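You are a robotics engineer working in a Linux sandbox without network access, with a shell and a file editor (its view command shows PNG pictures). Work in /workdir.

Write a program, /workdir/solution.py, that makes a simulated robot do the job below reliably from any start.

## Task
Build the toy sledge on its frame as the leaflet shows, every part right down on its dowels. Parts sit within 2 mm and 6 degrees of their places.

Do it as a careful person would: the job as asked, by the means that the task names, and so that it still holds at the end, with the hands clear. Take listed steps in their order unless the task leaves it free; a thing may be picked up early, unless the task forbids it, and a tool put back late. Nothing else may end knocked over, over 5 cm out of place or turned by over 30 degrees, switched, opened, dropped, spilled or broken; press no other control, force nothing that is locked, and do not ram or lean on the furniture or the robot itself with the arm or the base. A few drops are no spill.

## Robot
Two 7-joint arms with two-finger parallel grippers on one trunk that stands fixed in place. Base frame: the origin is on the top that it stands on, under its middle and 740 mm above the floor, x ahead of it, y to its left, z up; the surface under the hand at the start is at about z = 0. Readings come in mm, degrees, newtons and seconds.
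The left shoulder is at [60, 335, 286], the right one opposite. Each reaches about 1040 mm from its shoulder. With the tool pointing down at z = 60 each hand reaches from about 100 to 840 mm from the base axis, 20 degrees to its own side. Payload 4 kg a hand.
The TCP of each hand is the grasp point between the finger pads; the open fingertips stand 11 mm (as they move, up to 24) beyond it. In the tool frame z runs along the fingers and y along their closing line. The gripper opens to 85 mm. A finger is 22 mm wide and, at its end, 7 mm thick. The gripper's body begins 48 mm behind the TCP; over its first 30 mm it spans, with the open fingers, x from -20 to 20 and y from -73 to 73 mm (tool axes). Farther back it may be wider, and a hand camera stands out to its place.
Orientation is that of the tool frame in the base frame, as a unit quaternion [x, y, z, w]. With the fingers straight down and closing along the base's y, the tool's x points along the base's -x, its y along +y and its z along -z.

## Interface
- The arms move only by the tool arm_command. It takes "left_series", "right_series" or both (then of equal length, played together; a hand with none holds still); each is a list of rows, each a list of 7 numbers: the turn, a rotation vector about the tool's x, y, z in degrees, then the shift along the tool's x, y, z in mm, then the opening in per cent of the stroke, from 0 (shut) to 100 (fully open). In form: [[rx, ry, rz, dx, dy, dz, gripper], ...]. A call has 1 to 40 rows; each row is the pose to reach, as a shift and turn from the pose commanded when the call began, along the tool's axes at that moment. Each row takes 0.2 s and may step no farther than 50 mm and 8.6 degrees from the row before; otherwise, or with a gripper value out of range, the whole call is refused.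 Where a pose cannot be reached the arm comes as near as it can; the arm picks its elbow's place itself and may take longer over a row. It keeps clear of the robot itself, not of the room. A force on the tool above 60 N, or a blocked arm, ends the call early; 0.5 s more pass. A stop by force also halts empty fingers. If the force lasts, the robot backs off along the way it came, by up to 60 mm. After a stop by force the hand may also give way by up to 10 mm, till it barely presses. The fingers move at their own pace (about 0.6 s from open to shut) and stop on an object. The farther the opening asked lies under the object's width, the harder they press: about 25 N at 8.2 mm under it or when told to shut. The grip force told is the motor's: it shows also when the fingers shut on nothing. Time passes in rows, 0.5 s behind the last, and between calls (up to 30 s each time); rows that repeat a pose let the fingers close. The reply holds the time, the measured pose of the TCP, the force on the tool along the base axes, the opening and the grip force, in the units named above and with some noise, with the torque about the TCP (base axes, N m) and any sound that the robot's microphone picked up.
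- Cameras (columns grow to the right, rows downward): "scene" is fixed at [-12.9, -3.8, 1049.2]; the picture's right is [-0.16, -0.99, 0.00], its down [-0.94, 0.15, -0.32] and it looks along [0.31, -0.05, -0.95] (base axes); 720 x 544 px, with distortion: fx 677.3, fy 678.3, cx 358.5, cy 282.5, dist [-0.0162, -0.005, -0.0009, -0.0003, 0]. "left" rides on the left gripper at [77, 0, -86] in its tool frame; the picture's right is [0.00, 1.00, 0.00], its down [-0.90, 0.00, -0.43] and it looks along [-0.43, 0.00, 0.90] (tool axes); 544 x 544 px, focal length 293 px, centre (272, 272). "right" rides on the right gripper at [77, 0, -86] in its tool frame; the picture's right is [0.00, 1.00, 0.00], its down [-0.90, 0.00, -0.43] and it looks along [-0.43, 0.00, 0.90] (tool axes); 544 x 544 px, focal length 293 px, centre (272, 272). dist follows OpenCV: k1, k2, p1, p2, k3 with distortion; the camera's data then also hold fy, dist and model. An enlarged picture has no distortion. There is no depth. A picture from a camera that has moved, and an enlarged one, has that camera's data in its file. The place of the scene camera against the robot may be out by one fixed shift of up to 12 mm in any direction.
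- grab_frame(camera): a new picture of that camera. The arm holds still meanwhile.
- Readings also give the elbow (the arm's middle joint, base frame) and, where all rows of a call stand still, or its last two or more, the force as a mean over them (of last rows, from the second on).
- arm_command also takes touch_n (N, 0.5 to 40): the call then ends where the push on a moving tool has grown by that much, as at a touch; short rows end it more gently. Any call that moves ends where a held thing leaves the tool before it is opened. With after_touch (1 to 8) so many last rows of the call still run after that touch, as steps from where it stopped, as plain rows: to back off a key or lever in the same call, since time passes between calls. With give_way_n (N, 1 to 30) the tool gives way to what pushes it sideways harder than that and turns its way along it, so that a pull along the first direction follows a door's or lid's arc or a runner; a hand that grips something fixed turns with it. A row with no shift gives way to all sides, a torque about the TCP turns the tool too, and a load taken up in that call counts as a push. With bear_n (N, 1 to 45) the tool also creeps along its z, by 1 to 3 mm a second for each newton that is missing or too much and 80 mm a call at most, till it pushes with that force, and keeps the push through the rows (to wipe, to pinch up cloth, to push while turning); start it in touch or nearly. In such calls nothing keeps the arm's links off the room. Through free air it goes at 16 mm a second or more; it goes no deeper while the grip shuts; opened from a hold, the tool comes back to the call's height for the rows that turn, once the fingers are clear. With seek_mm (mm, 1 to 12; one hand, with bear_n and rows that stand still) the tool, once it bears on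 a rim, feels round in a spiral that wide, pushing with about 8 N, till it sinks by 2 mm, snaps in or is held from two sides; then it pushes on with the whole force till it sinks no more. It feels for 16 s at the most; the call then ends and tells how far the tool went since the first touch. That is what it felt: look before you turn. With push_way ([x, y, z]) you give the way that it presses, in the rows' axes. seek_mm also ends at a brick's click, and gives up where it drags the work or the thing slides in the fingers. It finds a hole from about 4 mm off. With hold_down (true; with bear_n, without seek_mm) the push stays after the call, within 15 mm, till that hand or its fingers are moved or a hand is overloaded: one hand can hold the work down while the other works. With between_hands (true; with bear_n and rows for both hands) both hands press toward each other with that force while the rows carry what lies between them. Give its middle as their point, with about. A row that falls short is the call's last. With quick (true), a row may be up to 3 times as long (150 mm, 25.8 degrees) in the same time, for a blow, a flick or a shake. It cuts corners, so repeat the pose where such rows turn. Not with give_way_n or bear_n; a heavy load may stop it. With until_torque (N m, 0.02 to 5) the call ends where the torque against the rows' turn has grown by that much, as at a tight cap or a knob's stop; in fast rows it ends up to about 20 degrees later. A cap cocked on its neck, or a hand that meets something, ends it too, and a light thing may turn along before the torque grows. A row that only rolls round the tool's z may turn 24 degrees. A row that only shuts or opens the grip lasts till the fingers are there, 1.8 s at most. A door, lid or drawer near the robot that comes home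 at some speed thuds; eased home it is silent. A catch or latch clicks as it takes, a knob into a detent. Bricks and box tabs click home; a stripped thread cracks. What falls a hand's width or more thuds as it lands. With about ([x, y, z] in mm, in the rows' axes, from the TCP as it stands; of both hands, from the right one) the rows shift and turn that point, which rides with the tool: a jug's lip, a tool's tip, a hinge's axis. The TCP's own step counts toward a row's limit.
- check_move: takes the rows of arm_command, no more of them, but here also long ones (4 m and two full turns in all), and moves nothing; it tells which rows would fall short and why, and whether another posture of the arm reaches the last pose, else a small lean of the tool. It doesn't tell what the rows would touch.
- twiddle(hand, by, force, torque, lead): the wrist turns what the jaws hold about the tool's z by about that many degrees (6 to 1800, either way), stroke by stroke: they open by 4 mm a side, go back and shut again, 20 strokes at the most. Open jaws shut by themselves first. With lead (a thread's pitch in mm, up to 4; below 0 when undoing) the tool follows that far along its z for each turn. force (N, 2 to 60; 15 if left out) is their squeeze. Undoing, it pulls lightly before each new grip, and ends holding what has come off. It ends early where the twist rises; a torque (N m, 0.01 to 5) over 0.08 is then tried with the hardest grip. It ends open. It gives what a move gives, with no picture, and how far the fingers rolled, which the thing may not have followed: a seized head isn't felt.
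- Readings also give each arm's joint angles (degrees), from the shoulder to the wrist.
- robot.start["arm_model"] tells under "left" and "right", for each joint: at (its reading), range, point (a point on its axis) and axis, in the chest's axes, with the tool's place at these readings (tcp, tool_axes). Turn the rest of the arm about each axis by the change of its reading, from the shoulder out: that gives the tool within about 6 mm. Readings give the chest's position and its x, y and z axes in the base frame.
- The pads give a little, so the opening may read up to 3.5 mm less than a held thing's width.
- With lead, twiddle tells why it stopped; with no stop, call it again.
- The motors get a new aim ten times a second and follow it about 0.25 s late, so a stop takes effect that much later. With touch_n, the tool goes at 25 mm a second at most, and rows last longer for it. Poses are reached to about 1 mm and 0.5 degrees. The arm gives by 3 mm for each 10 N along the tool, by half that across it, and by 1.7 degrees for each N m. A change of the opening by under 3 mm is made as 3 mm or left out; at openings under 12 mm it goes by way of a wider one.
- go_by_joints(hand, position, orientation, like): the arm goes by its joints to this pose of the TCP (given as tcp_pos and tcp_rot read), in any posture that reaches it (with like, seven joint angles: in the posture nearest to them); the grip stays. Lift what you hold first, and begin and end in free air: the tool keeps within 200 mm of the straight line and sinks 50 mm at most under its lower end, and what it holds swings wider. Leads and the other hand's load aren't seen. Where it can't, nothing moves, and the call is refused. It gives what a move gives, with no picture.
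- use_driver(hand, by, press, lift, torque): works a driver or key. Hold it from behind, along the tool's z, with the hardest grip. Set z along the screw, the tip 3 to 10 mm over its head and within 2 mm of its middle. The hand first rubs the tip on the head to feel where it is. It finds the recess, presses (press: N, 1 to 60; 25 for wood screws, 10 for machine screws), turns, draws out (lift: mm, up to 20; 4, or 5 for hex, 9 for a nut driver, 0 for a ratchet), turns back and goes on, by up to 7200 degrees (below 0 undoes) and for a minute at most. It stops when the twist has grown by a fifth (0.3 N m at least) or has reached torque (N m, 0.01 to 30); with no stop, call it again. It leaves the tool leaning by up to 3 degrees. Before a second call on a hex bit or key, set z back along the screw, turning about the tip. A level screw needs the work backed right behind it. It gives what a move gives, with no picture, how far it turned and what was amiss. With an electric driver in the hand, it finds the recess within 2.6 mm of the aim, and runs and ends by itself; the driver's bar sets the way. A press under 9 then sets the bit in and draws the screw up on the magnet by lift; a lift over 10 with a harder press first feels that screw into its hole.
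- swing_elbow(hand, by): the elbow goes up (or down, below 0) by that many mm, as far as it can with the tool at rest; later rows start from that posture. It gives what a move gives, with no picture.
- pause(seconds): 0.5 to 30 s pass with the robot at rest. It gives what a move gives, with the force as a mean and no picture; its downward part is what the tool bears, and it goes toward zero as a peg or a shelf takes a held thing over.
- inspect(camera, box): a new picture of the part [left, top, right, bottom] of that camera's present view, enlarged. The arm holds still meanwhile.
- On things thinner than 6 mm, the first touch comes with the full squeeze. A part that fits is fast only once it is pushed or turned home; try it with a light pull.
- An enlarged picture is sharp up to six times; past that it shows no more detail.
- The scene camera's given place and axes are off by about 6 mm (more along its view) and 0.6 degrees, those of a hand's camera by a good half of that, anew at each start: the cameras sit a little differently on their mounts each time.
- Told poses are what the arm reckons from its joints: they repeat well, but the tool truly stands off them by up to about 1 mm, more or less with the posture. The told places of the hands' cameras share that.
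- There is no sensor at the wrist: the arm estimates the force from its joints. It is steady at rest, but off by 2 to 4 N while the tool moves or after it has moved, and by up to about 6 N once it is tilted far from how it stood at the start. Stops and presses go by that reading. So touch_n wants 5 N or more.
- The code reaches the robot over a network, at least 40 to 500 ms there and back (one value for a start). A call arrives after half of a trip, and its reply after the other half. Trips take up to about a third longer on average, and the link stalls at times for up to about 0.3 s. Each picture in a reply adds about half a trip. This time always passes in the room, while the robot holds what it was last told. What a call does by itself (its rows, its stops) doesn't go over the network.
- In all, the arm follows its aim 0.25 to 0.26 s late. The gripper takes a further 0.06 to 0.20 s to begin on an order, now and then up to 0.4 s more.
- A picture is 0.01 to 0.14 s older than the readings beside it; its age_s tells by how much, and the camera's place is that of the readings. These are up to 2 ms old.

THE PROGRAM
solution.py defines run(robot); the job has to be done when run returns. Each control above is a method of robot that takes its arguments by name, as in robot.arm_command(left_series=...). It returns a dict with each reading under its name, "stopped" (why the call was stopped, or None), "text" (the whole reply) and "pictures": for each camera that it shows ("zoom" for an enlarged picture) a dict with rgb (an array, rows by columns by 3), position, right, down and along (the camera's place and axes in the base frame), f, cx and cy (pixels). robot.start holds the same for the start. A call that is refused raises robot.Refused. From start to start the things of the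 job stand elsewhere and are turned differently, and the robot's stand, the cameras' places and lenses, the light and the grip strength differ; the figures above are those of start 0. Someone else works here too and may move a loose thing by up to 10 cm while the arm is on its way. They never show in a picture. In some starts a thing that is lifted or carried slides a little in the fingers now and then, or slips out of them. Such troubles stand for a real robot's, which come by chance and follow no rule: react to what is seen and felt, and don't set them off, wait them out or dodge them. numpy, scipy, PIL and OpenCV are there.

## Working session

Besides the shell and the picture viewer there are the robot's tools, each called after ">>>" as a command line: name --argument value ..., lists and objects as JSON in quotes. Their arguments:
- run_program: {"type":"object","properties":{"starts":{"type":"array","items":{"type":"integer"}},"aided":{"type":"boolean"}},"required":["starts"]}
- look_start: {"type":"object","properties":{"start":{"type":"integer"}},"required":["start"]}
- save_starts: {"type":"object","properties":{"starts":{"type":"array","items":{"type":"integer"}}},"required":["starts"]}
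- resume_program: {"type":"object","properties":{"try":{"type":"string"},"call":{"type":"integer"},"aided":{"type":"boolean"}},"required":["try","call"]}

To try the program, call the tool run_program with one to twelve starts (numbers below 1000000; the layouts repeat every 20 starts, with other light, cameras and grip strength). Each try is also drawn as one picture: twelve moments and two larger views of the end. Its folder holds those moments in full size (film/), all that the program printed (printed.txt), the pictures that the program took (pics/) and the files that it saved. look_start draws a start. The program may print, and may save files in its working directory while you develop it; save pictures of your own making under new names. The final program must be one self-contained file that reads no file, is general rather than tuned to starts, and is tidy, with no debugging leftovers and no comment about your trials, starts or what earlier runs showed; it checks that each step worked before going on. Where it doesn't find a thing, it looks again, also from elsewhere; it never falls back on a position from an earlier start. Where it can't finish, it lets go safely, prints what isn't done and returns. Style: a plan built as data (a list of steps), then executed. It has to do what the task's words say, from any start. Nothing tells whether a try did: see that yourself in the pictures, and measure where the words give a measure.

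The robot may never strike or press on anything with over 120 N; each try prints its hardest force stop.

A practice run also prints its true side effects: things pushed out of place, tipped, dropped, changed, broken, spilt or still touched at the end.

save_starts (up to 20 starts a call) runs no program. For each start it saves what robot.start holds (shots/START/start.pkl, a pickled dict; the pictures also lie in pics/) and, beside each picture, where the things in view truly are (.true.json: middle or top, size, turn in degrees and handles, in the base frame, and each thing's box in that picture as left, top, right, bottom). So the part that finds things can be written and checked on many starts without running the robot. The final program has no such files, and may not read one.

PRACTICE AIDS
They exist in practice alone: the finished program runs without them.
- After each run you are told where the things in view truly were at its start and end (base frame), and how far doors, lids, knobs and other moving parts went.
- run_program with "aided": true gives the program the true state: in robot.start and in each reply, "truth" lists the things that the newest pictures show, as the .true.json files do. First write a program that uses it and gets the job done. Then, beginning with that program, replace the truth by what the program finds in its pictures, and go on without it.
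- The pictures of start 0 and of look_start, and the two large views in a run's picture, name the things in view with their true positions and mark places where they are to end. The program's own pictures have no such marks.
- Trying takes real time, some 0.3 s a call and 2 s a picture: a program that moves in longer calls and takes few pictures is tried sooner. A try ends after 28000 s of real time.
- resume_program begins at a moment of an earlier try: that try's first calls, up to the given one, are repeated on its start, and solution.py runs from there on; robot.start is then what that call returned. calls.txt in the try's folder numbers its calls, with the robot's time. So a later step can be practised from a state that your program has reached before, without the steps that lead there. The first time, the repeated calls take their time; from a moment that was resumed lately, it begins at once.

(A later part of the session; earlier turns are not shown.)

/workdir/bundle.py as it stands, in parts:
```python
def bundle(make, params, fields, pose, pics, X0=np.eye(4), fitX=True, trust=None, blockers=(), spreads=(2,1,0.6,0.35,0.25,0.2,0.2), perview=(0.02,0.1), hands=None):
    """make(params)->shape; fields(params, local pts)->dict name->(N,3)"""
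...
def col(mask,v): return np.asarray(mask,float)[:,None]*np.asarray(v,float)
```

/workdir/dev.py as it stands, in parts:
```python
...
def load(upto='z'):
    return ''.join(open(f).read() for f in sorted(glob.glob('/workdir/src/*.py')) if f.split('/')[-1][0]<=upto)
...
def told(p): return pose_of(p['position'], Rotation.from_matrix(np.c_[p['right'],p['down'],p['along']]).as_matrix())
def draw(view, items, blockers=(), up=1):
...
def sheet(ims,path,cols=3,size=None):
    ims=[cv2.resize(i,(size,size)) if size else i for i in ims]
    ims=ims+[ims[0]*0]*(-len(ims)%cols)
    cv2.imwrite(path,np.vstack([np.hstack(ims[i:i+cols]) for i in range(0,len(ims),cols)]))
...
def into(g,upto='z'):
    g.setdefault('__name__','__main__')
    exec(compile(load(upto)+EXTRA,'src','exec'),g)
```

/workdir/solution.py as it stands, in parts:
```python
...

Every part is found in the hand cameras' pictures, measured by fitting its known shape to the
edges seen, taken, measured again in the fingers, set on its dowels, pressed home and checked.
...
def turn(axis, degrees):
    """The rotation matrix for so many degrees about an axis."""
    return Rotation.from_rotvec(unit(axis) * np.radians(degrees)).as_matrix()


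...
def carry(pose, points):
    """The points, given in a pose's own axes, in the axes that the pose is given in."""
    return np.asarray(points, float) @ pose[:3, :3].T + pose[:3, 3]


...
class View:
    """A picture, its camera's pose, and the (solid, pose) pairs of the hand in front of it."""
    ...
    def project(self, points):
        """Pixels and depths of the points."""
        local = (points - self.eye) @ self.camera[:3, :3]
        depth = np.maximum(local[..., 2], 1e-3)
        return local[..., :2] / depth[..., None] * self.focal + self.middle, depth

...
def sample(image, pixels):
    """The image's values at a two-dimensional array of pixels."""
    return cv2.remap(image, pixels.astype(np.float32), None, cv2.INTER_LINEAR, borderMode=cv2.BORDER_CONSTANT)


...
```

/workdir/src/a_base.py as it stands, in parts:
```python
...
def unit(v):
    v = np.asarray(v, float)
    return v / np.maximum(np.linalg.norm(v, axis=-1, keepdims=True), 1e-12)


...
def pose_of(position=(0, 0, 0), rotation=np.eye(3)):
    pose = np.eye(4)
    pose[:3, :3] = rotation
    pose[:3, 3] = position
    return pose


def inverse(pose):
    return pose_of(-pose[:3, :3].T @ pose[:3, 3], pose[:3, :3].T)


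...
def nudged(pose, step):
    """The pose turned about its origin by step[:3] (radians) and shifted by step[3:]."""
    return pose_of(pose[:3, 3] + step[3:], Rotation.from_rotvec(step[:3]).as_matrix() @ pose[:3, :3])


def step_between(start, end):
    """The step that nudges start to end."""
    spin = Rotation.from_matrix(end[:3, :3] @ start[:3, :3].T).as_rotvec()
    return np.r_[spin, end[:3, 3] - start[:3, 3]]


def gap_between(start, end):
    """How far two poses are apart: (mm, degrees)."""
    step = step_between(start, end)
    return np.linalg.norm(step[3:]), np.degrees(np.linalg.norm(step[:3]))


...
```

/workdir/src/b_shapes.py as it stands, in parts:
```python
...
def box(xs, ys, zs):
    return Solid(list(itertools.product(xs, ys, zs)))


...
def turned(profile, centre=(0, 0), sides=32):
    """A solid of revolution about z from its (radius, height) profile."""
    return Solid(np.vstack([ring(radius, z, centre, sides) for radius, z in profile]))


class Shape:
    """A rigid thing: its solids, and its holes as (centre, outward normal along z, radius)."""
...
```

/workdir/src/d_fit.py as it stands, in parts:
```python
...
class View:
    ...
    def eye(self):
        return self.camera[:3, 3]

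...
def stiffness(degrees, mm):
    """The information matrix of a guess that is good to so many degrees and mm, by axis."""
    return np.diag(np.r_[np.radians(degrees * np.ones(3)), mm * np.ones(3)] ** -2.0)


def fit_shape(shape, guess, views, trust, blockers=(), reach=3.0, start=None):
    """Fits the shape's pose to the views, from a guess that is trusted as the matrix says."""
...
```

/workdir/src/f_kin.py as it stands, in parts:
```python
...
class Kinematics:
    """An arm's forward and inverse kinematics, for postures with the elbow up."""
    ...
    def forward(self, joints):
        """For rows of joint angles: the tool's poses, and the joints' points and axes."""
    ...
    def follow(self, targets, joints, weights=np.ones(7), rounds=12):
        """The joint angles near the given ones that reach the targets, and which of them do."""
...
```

View /workdir/tmp/a.png

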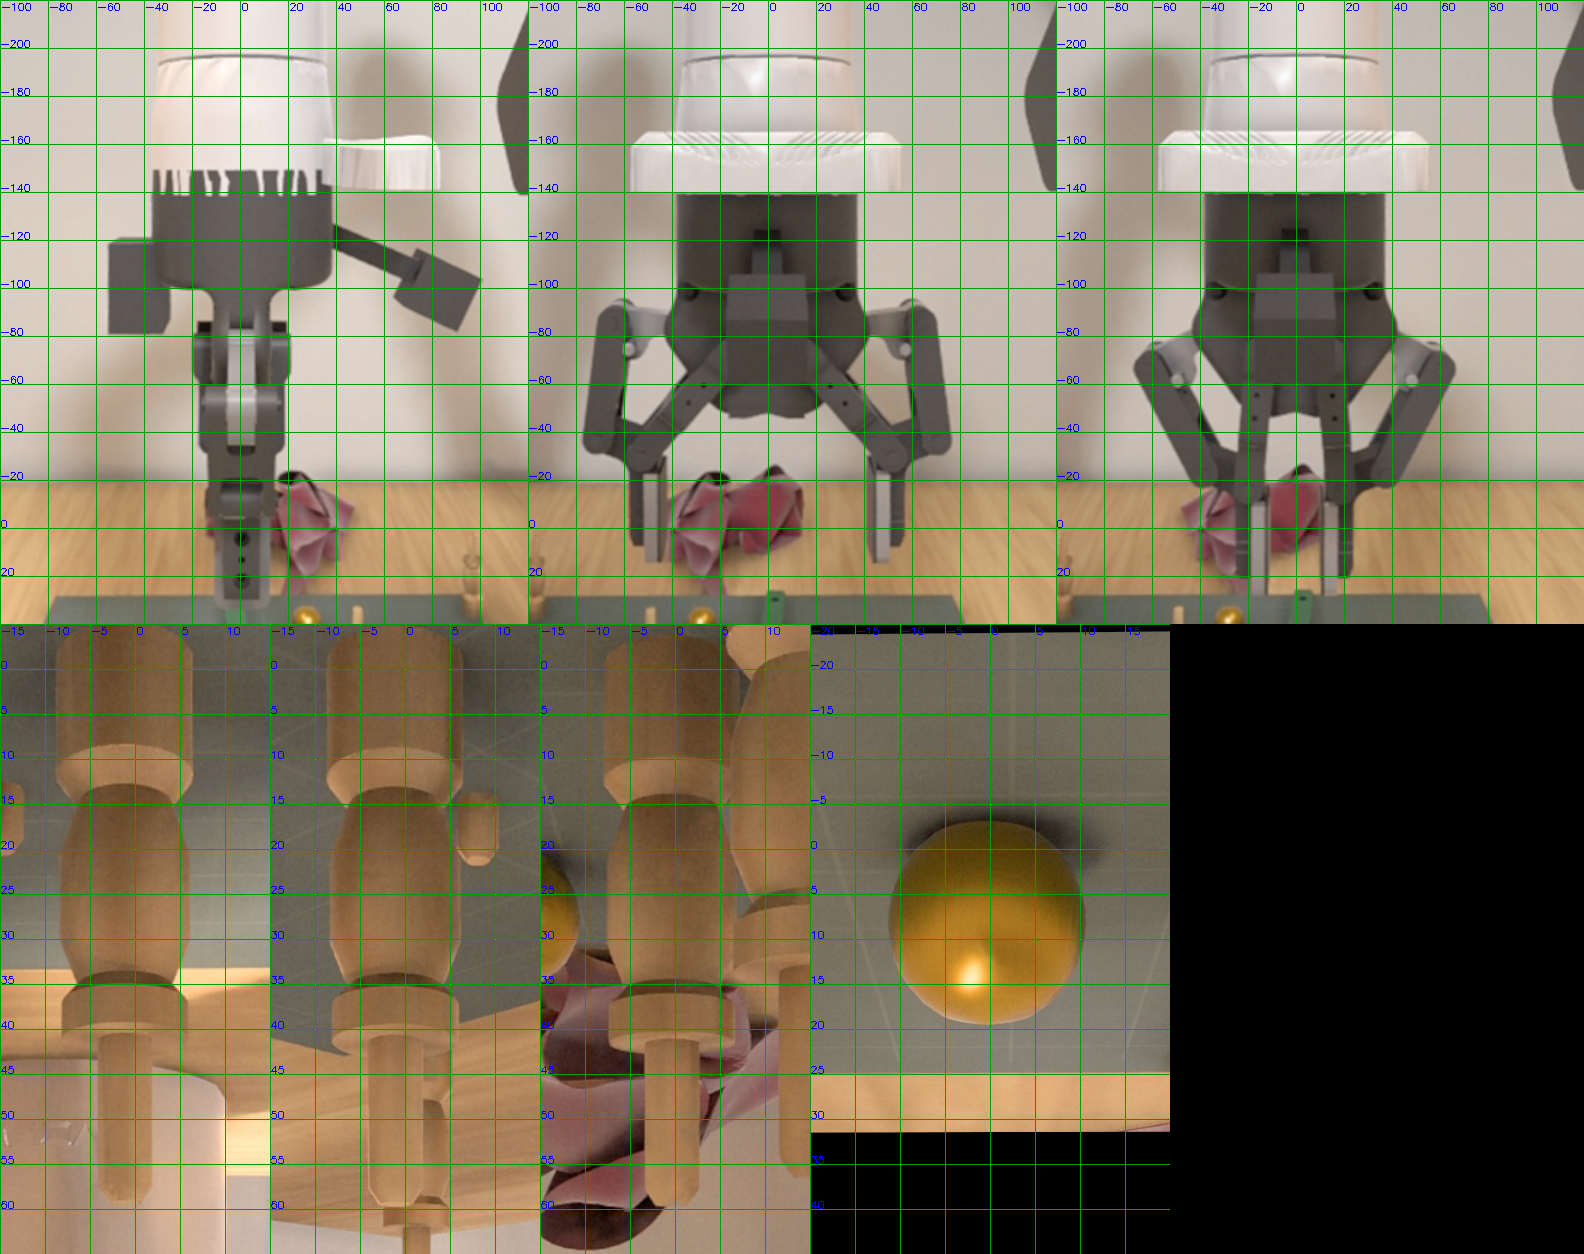

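```bash
cd /workdir; cat > t1.py <<'EOF'
import dev,pickle; dev.into(globals()); exec(open('bundle.py').read())
L=pickle.load(open('runs/005_start0/log.pkl','rb')); Xr=pickle.load(open('tmp/Xr.pkl','rb'))
prof=[(7.5,0),(7.5,12.5),(5.0,16),(7.0,22),(7.0,30),(5.0,36),(7.0,38),(7.0,42),(3,42),(3,58.2),(1.8,60)]
p0={}
for i,(r,z) in enumerate(prof):
    p0[f'r{i}']=r
    if i not in (8,10): p0[f'z{i}']=z
def P_(p): return [(p[f'r{i}'],p.get(f'z{i}',60 if i==10 else p['z7'])) for i in range(11)]
def make(p):
    q=P_(p); return Shape([turned(q[0:3]),turned(q[2:6]),turned(q[5:8]),turned(q[8:])],spacing=0.7)
def fields(p,P):
    q=np.array(P_(p)); rad=P*[1,1,0]; r=np.linalg.norm(rad,axis=1); dow=r<3.5; f={}
    for i in range(11):
        e=np.eye(11)[i]
        w=np.where(dow,np.interp(P[:,2],q[8:,1],e[8:]),np.interp(P[:,2],q[:8,1],e[:8]))
        f[f'r{i}']=unit(rad)*w[:,None]
        if f'z{i}' in p: f[f'z{i}']=col(w,Z)
    return f
tr=stiffness([1e-3,1e-3,1e-3],5)
p,pose,Xc,views=bundle(make,p0,fields,pose_of([306,-308,8.5]),[l['pic'] for l in L[6:10]],Xr,False,trust=tr,spreads=(1.5,1,.6,.4,.3,.2,.15,.15),perview=(0.05,0.3))
print(np.round(P_(p),2).tolist())
ims=[draw(views[i],[(make(p),pose)]) for i in (0,2)]
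def knob(p):
    a=np.linspace(np.arcsin(-p['c']/p['R']),np.pi/2,14)
    return Shape([turned([(p['R']*np.cos(t)+1e-3,p['R']*np.sin(t)) for t in a])],spacing=0.7)
def kf(p,P): 
    b=P[:,2]<-p['c']+0.05
    return dict(R=unit(P)*~b[:,None],c=col(b,-Z)-unit(P*[1,1,0])*b[:,None]*p['c']/np.sqrt(p['R']**2-p['c']**2))
p,pose,Xc,views=bundle(knob,dict(R=11,c=8.4),kf,pose_of([427,-327,17]),[l['pic'] for l in L[10:13]],Xr,False,trust=tr,spreads=(1.5,1,.6,.4,.3,.2,.15,.15),perview=(0.05,0.3))
ims+=[draw(views[i],[(knob(p),pose)]) for i in (0,)]
sheet(ims,'tmp/a.png',3)
EOF
time python3 t1.py
```

```text
{'r0': (7.59, 0.05), 'z0': (-0.23, 0.12), 'r1': (7.59, 0.06), 'z1': (12.88, 0.17), 'r2': (5.18, 0.07), 'z2': (15.78, 0.09), 'r3': (7.26, 0.07), 'z3': (22.02, 0.32), 'r4': (7.27, 0.07), 'z4': (30.89, 0.27), 'r5': (5.3, 0.07), 'z5': (35.88, 0.06), 'r6': (7.06, 0.07), 'z6': (37.91, 0.17), 'r7': (7.06, 0.05), 'z7': (41.92, 0.05), 'r8': (3.03, 0.05), 'r9': (3.06, 0.04), 'z9': (58.22, 0.18), 'r10': (1.82, 0.09)}
pose [ 306.37 -308.04    8.36] [-0. -0.  0.] X [-2.75 -2.2   1.81] [ 0.26 -0.2  -0.17] sdX [0. 0. 0.] [0. 0. 0.]
D [0.   0.01 0.01 0.05 0.07 0.11]
[[7.59, -0.23], [7.59, 12.88], [5.18, 15.78], [7.26, 22.02], [7.27, 30.89], [5.3, 35.88], [7.06, 37.91], [7.06, 41.92], [3.03, 41.92], [3.06, 58.22], [1.82, 60.0]]
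{'R': (10.98, 0.03), 'c': (8.86, 0.21)}
pose [ 427.46 -327.71   17.  ] [-0.  0. -0.] X [-2.75 -2.2   1.81] [ 0.26 -0.2  -0.17] sdX [0. 0. 0.] [0. 0. 0.]
D [0.   0.   0.   0.04 0.03 0.11]
real	0m9.201s
user	0m10.601s
sys	0m0.380s
```

View /workdir/tmp/a.png

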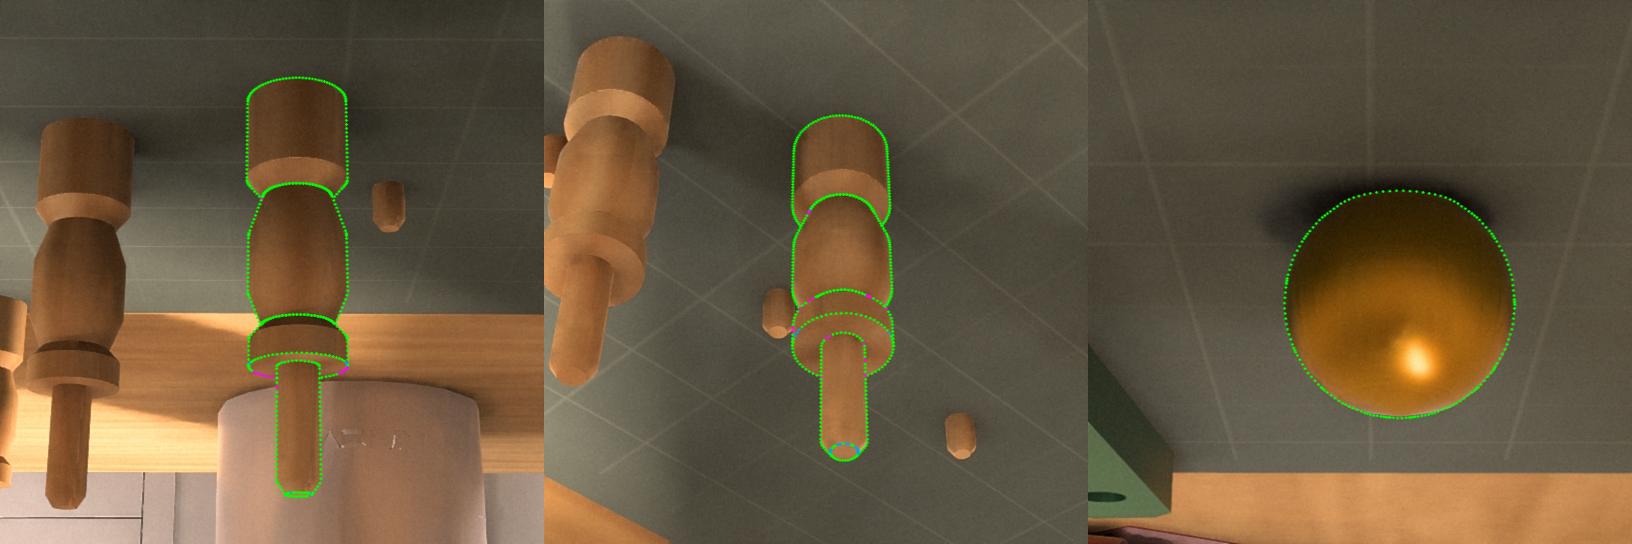

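```bash
cd /workdir
cat > t1.py <<'EOF'
import dev,pickle,json; dev.into(globals())
L=pickle.load(open('runs/004_start0/log.pkl','rb')); Xl=pickle.load(open('tmp/Xl.pkl','rb'))
def plane(view,T,u,v,ur,vr,s,step):
    U,V=np.meshgrid(np.arange(*ur,1/s),np.arange(*vr,1/s))
    P=carry(T,U[...,None]*u+V[...,None]*v); im=sample(view.rgb[:,:,::-1].copy(),view.project(P)[0])
    im=(255*(im/255.)**0.7).astype(np.uint8)
    for a in range(ur[0],ur[1],step):
        cv2.line(im,(int((a-ur[0])*s),0),(int((a-ur[0])*s),2000),(0,160,0),1); cv2.putText(im,str(a),(int((a-ur[0])*s)+1,10),0,0.35,(255,0,0),1)
    for a in range(vr[0],vr[1],step):
        cv2.line(im,(0,int((a-vr[0])*s)),(2000,int((a-vr[0])*s)),(0,160,0),1); cv2.putText(im,str(a),(0,int((a-vr[0])*s)-1),0,0.35,(255,0,0),1)
    return im
F=pose_of([413.35,-22.38,57.72],turn(Z,-89.84))
def pic(run,n):
    p=json.load(open(f'runs/{run}/pics/{n}.json')); p['rgb']=cv2.imread(f'runs/{run}/pics/{n}.png')[:,:,::-1]; return View(p,told(p)@Xl)
v=pic('002_start0','010_zoom'); v2=pic('003_start0','014_zoom')
a=plane(v2,F@pose_of([0,-34,0]),X,-Z,(-120,150),(-40,60),3,10)
b=plane(v,F@pose_of([0,0,-40]),X,Y,(-120,150),(-60,60),3,10)
c=plane(v,F@pose_of([0,-34,0]),X,-Z,(-120,150),(-40,60),3,10)
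d=plane(View(L[3]['pic'],told(L[3]['pic'])@Xl),F@pose_of([0,0,-39]),X,Y,(-120,150),(-60,60),3,10)
cv2.imwrite('tmp/a.png',np.vstack([np.hstack([a,c]),np.hstack([b,d])]))
# room from scene pictures
ims=[]
for i in (6,12):
    p=pickle.load(open(f'shots/{i}/start.pkl','rb'))['pictures']['scene']; v=View(p,told(p))
    ims.append(plane(v,np.eye(4),-Y,-X,(-800,1000),(-1000,300),0.45,100))
cv2.imwrite('tmp/b.png',np.hstack(ims))
V=[]
for i in (0,5,8,14,17,4):
    p=pickle.load(open(f'shots/{i}/start.pkl','rb'))['pictures']['scene']; V.append(View(p,told(p)))
ims=[plane(V[1],np.eye(4),X,-Z,(-200,200),(-900,50),0.6,50),plane(V[3],np.eye(4),X,-Z,(-200,200),(-900,50),0.6,50),plane(V[1],pose_of([0,54+210,0]),X,-Z,(450,850),(-450,25),1.2,25),plane(V[1],pose_of([0,330,0]),X,-Z,(-50,200),(-450,25),1.2,25)]
cv2.imwrite('tmp/c.png',np.hstack(ims))
a,b,c=[cv2.imread(f'tmp/{x}.png') for x in 'abc']; W=max(x.shape[1] for x in(a,b,c))
cv2.imwrite('tmp/a.png',np.vstack([np.pad(x,((0,0),(0,W-x.shape[1]),(0,0))) for x in(a,b,c)]))
EOF
time python3 t1.py
```

```text
real	0m3.310s
user	0m2.559s
sys	0m0.568s
```

View /workdir/tmp/a.png

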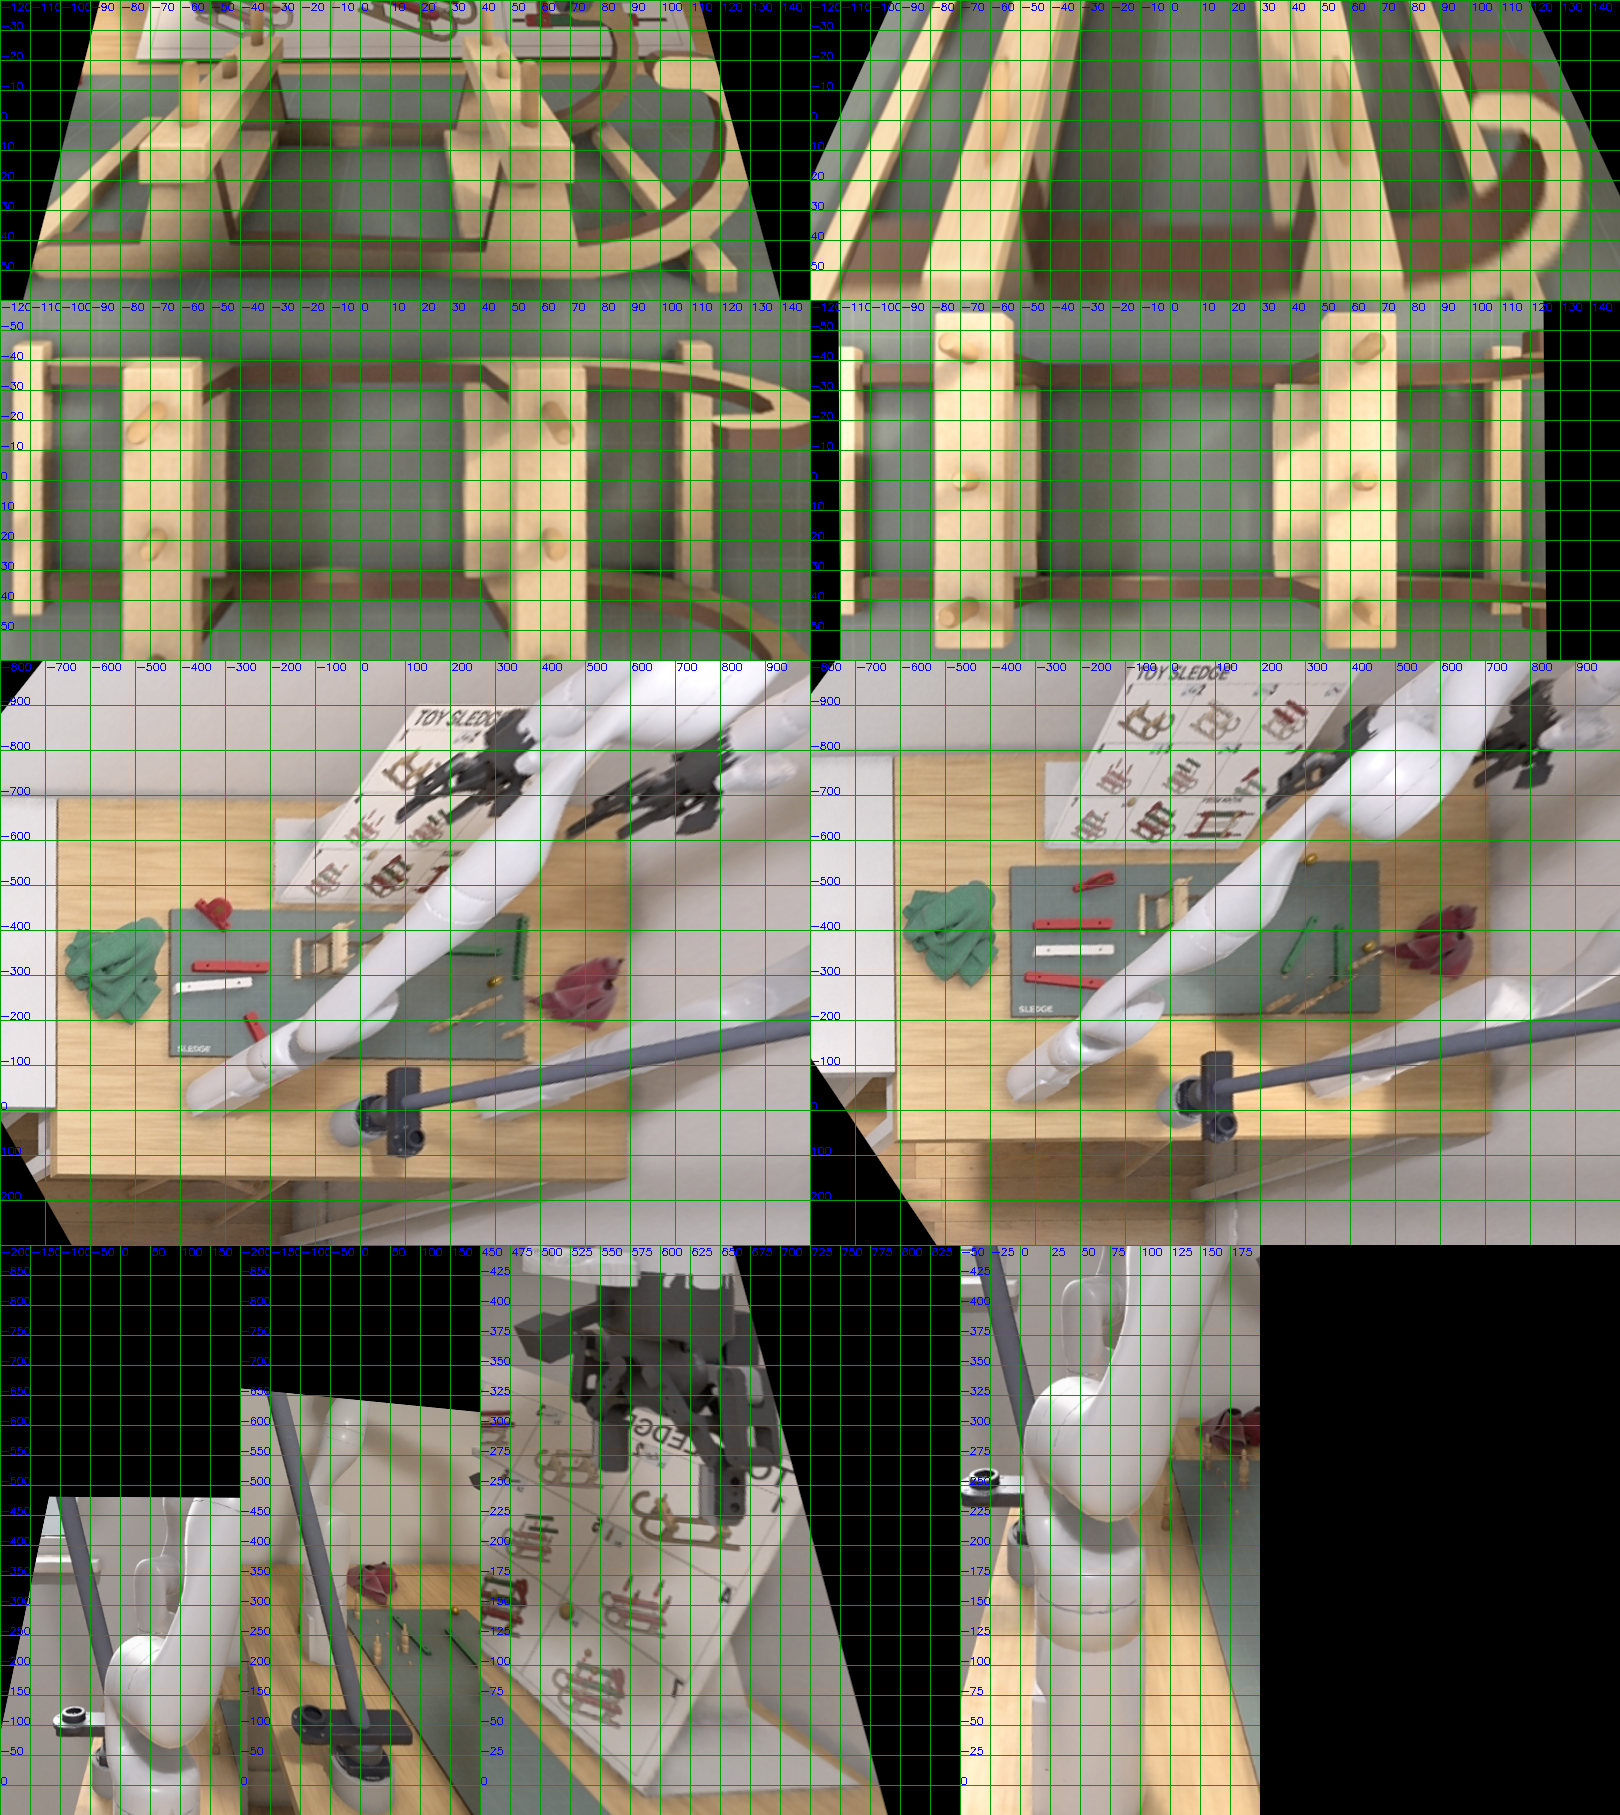

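```bash
cd /workdir; cat > t1.py <<'EOF'
import dev,pickle,json; dev.into(globals()); exec(open('bundle.py').read())
S=pickle.load(open('shots/0/start.pkl','rb'))
L=pickle.load(open('runs/004_start0/log.pkl','rb'))
def cur(r,h): return pose_of(r[h+'_tcp_pos'],Rotation.from_quat(r[h+'_tcp_rot']).as_matrix())
K=Kinematics(S['arm_model']['left'],np.array(S['chest position']))
for a,b in list(zip(L[:11],L[1:12]))+list(zip(L[12:15],L[13:16])):
    a,b=a['move'],b['move']; A,B=cur(a,'left'),cur(b,'left'); q=np.array([a['left_joint angles']]); s=step_between(A,B)
    for k in range(1,11): q,ok=K.follow(nudged(A,s*k/10)[None],q)
    print(np.round(q[0]),np.round(b['left_joint angles']), gap_between(K.forward(b['left_joint angles'])[0][0],B)[0].round(2))
L=pickle.load(open('runs/005_start0/log.pkl','rb')); Xr=pickle.load(open('tmp/Xr.pkl','rb'))
ims=[]
for l in L[17:]:
    T=cur(l['move'],'right'); w=l['move']['right_gripper_width']; v=View(l['pic'],inverse(T)@told(l['pic'])@Xr)
    e=11+np.sqrt(57**2-(37.2-(85-w)/2)**2)-43.2
    sh=Shape([box((-11,11),(s*w/2,s*(w/2+7)),(e-38,e)) for s in(-1,1)],spacing=1)
    f=fit_shape(sh,np.eye(4),[v],stiffness(0.01,[3,3,0.01]),reach=2); print(w,e,f.pose[:3,3],f.quality, v.eye)
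    ims.append(cv2.resize((255*(draw(v,[(sh,np.eye(4))],up=2)[560:960,150:950]/255)**0.6).astype(np.uint8),None,fx=1,fy=1))
sheet(ims,'tmp/a.png',2)
EOF
time python3 t1.py
```

```text
[ 55.  27. -17. 111.  47.  44.  76.] [ 60.  26. -10. 111.  44.  42.  79.] 0.77
[ 40.  35. -13.  84.   8.  62.  80.] [ 40.  35. -14.  84.   9.  62.  79.] 0.63
[ 16.  26. -19. 107. -22.  36.  75.] [ 17.  26. -18. 107. -23.  36.  76.] 0.4
[47. 36. -2. 78.  1. 67. 41.] [49. 35.  1. 78. -1. 67. 43.] 0.5
[54. 32. 13. 89. -8. 55.  6.] [53. 32. 12. 89. -8. 55.  5.] 0.93
[ 58.  36.  23.  82. -15.  64. -32.] [ 58.  36.  24.  82. -16.  64. -32.] 0.43
[ 65.  37.  36.  86. -22.  65. -70.] [ 65.  37.  36.  86. -23.  65. -69.] 0.55
[  73.   38.   48.   89.  -30.   67. -108.] [  72.   38.   47.   89.  -30.   66. -109.] 0.73
[  75.   58.   49.   55.  -20.   96. -126.] [  74.   58.   49.   55.  -20.   96. -126.] 0.4
[ 88.  28.  37. 108.   8.  35. -63.] [ 88.  28.  36. 108.   8.  35. -63.] 0.89
[ 59.  59.   3.  40.  10. 100.  29.] [ 59.  59.   5.  40.   8. 100.  30.] 0.46
[ 18.  32.   1. 100.  -1.  48.  38.] [ 18.  32.   2. 100.  -1.  48.  38.] 0.4
[ 34.  33.  26. 101. -18.  50. -36.] [ 33.  33.  25. 101. -17.  50. -36.] 0.45
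[ 69.  33.  46. 119.  -1.  26. -66.] [ 70.  33.  47. 119.  -2.  26. -64.] 0.93
85.2 10.90116007719513 [-1.    0.24  0.  ] 0.641248418713789 [ 77.18  -2.59 -83.13]
42.5 22.522915675245216 [-1.21  0.32  0.  ] 0.5931981935427576 [ 77.18  -2.49 -83.13]
21.6 24.534028589551085 [-1.75  0.34  0.  ] 0.4910164589616595 [ 77.18  -2.49 -83.13]
7.2 24.77464348286877 [-0.6  0.2  0. ] 0.43547240507630197 [ 77.18  -2.49 -83.13]
real	0m2.478s
user	0m2.155s
sys	0m0.363s
```

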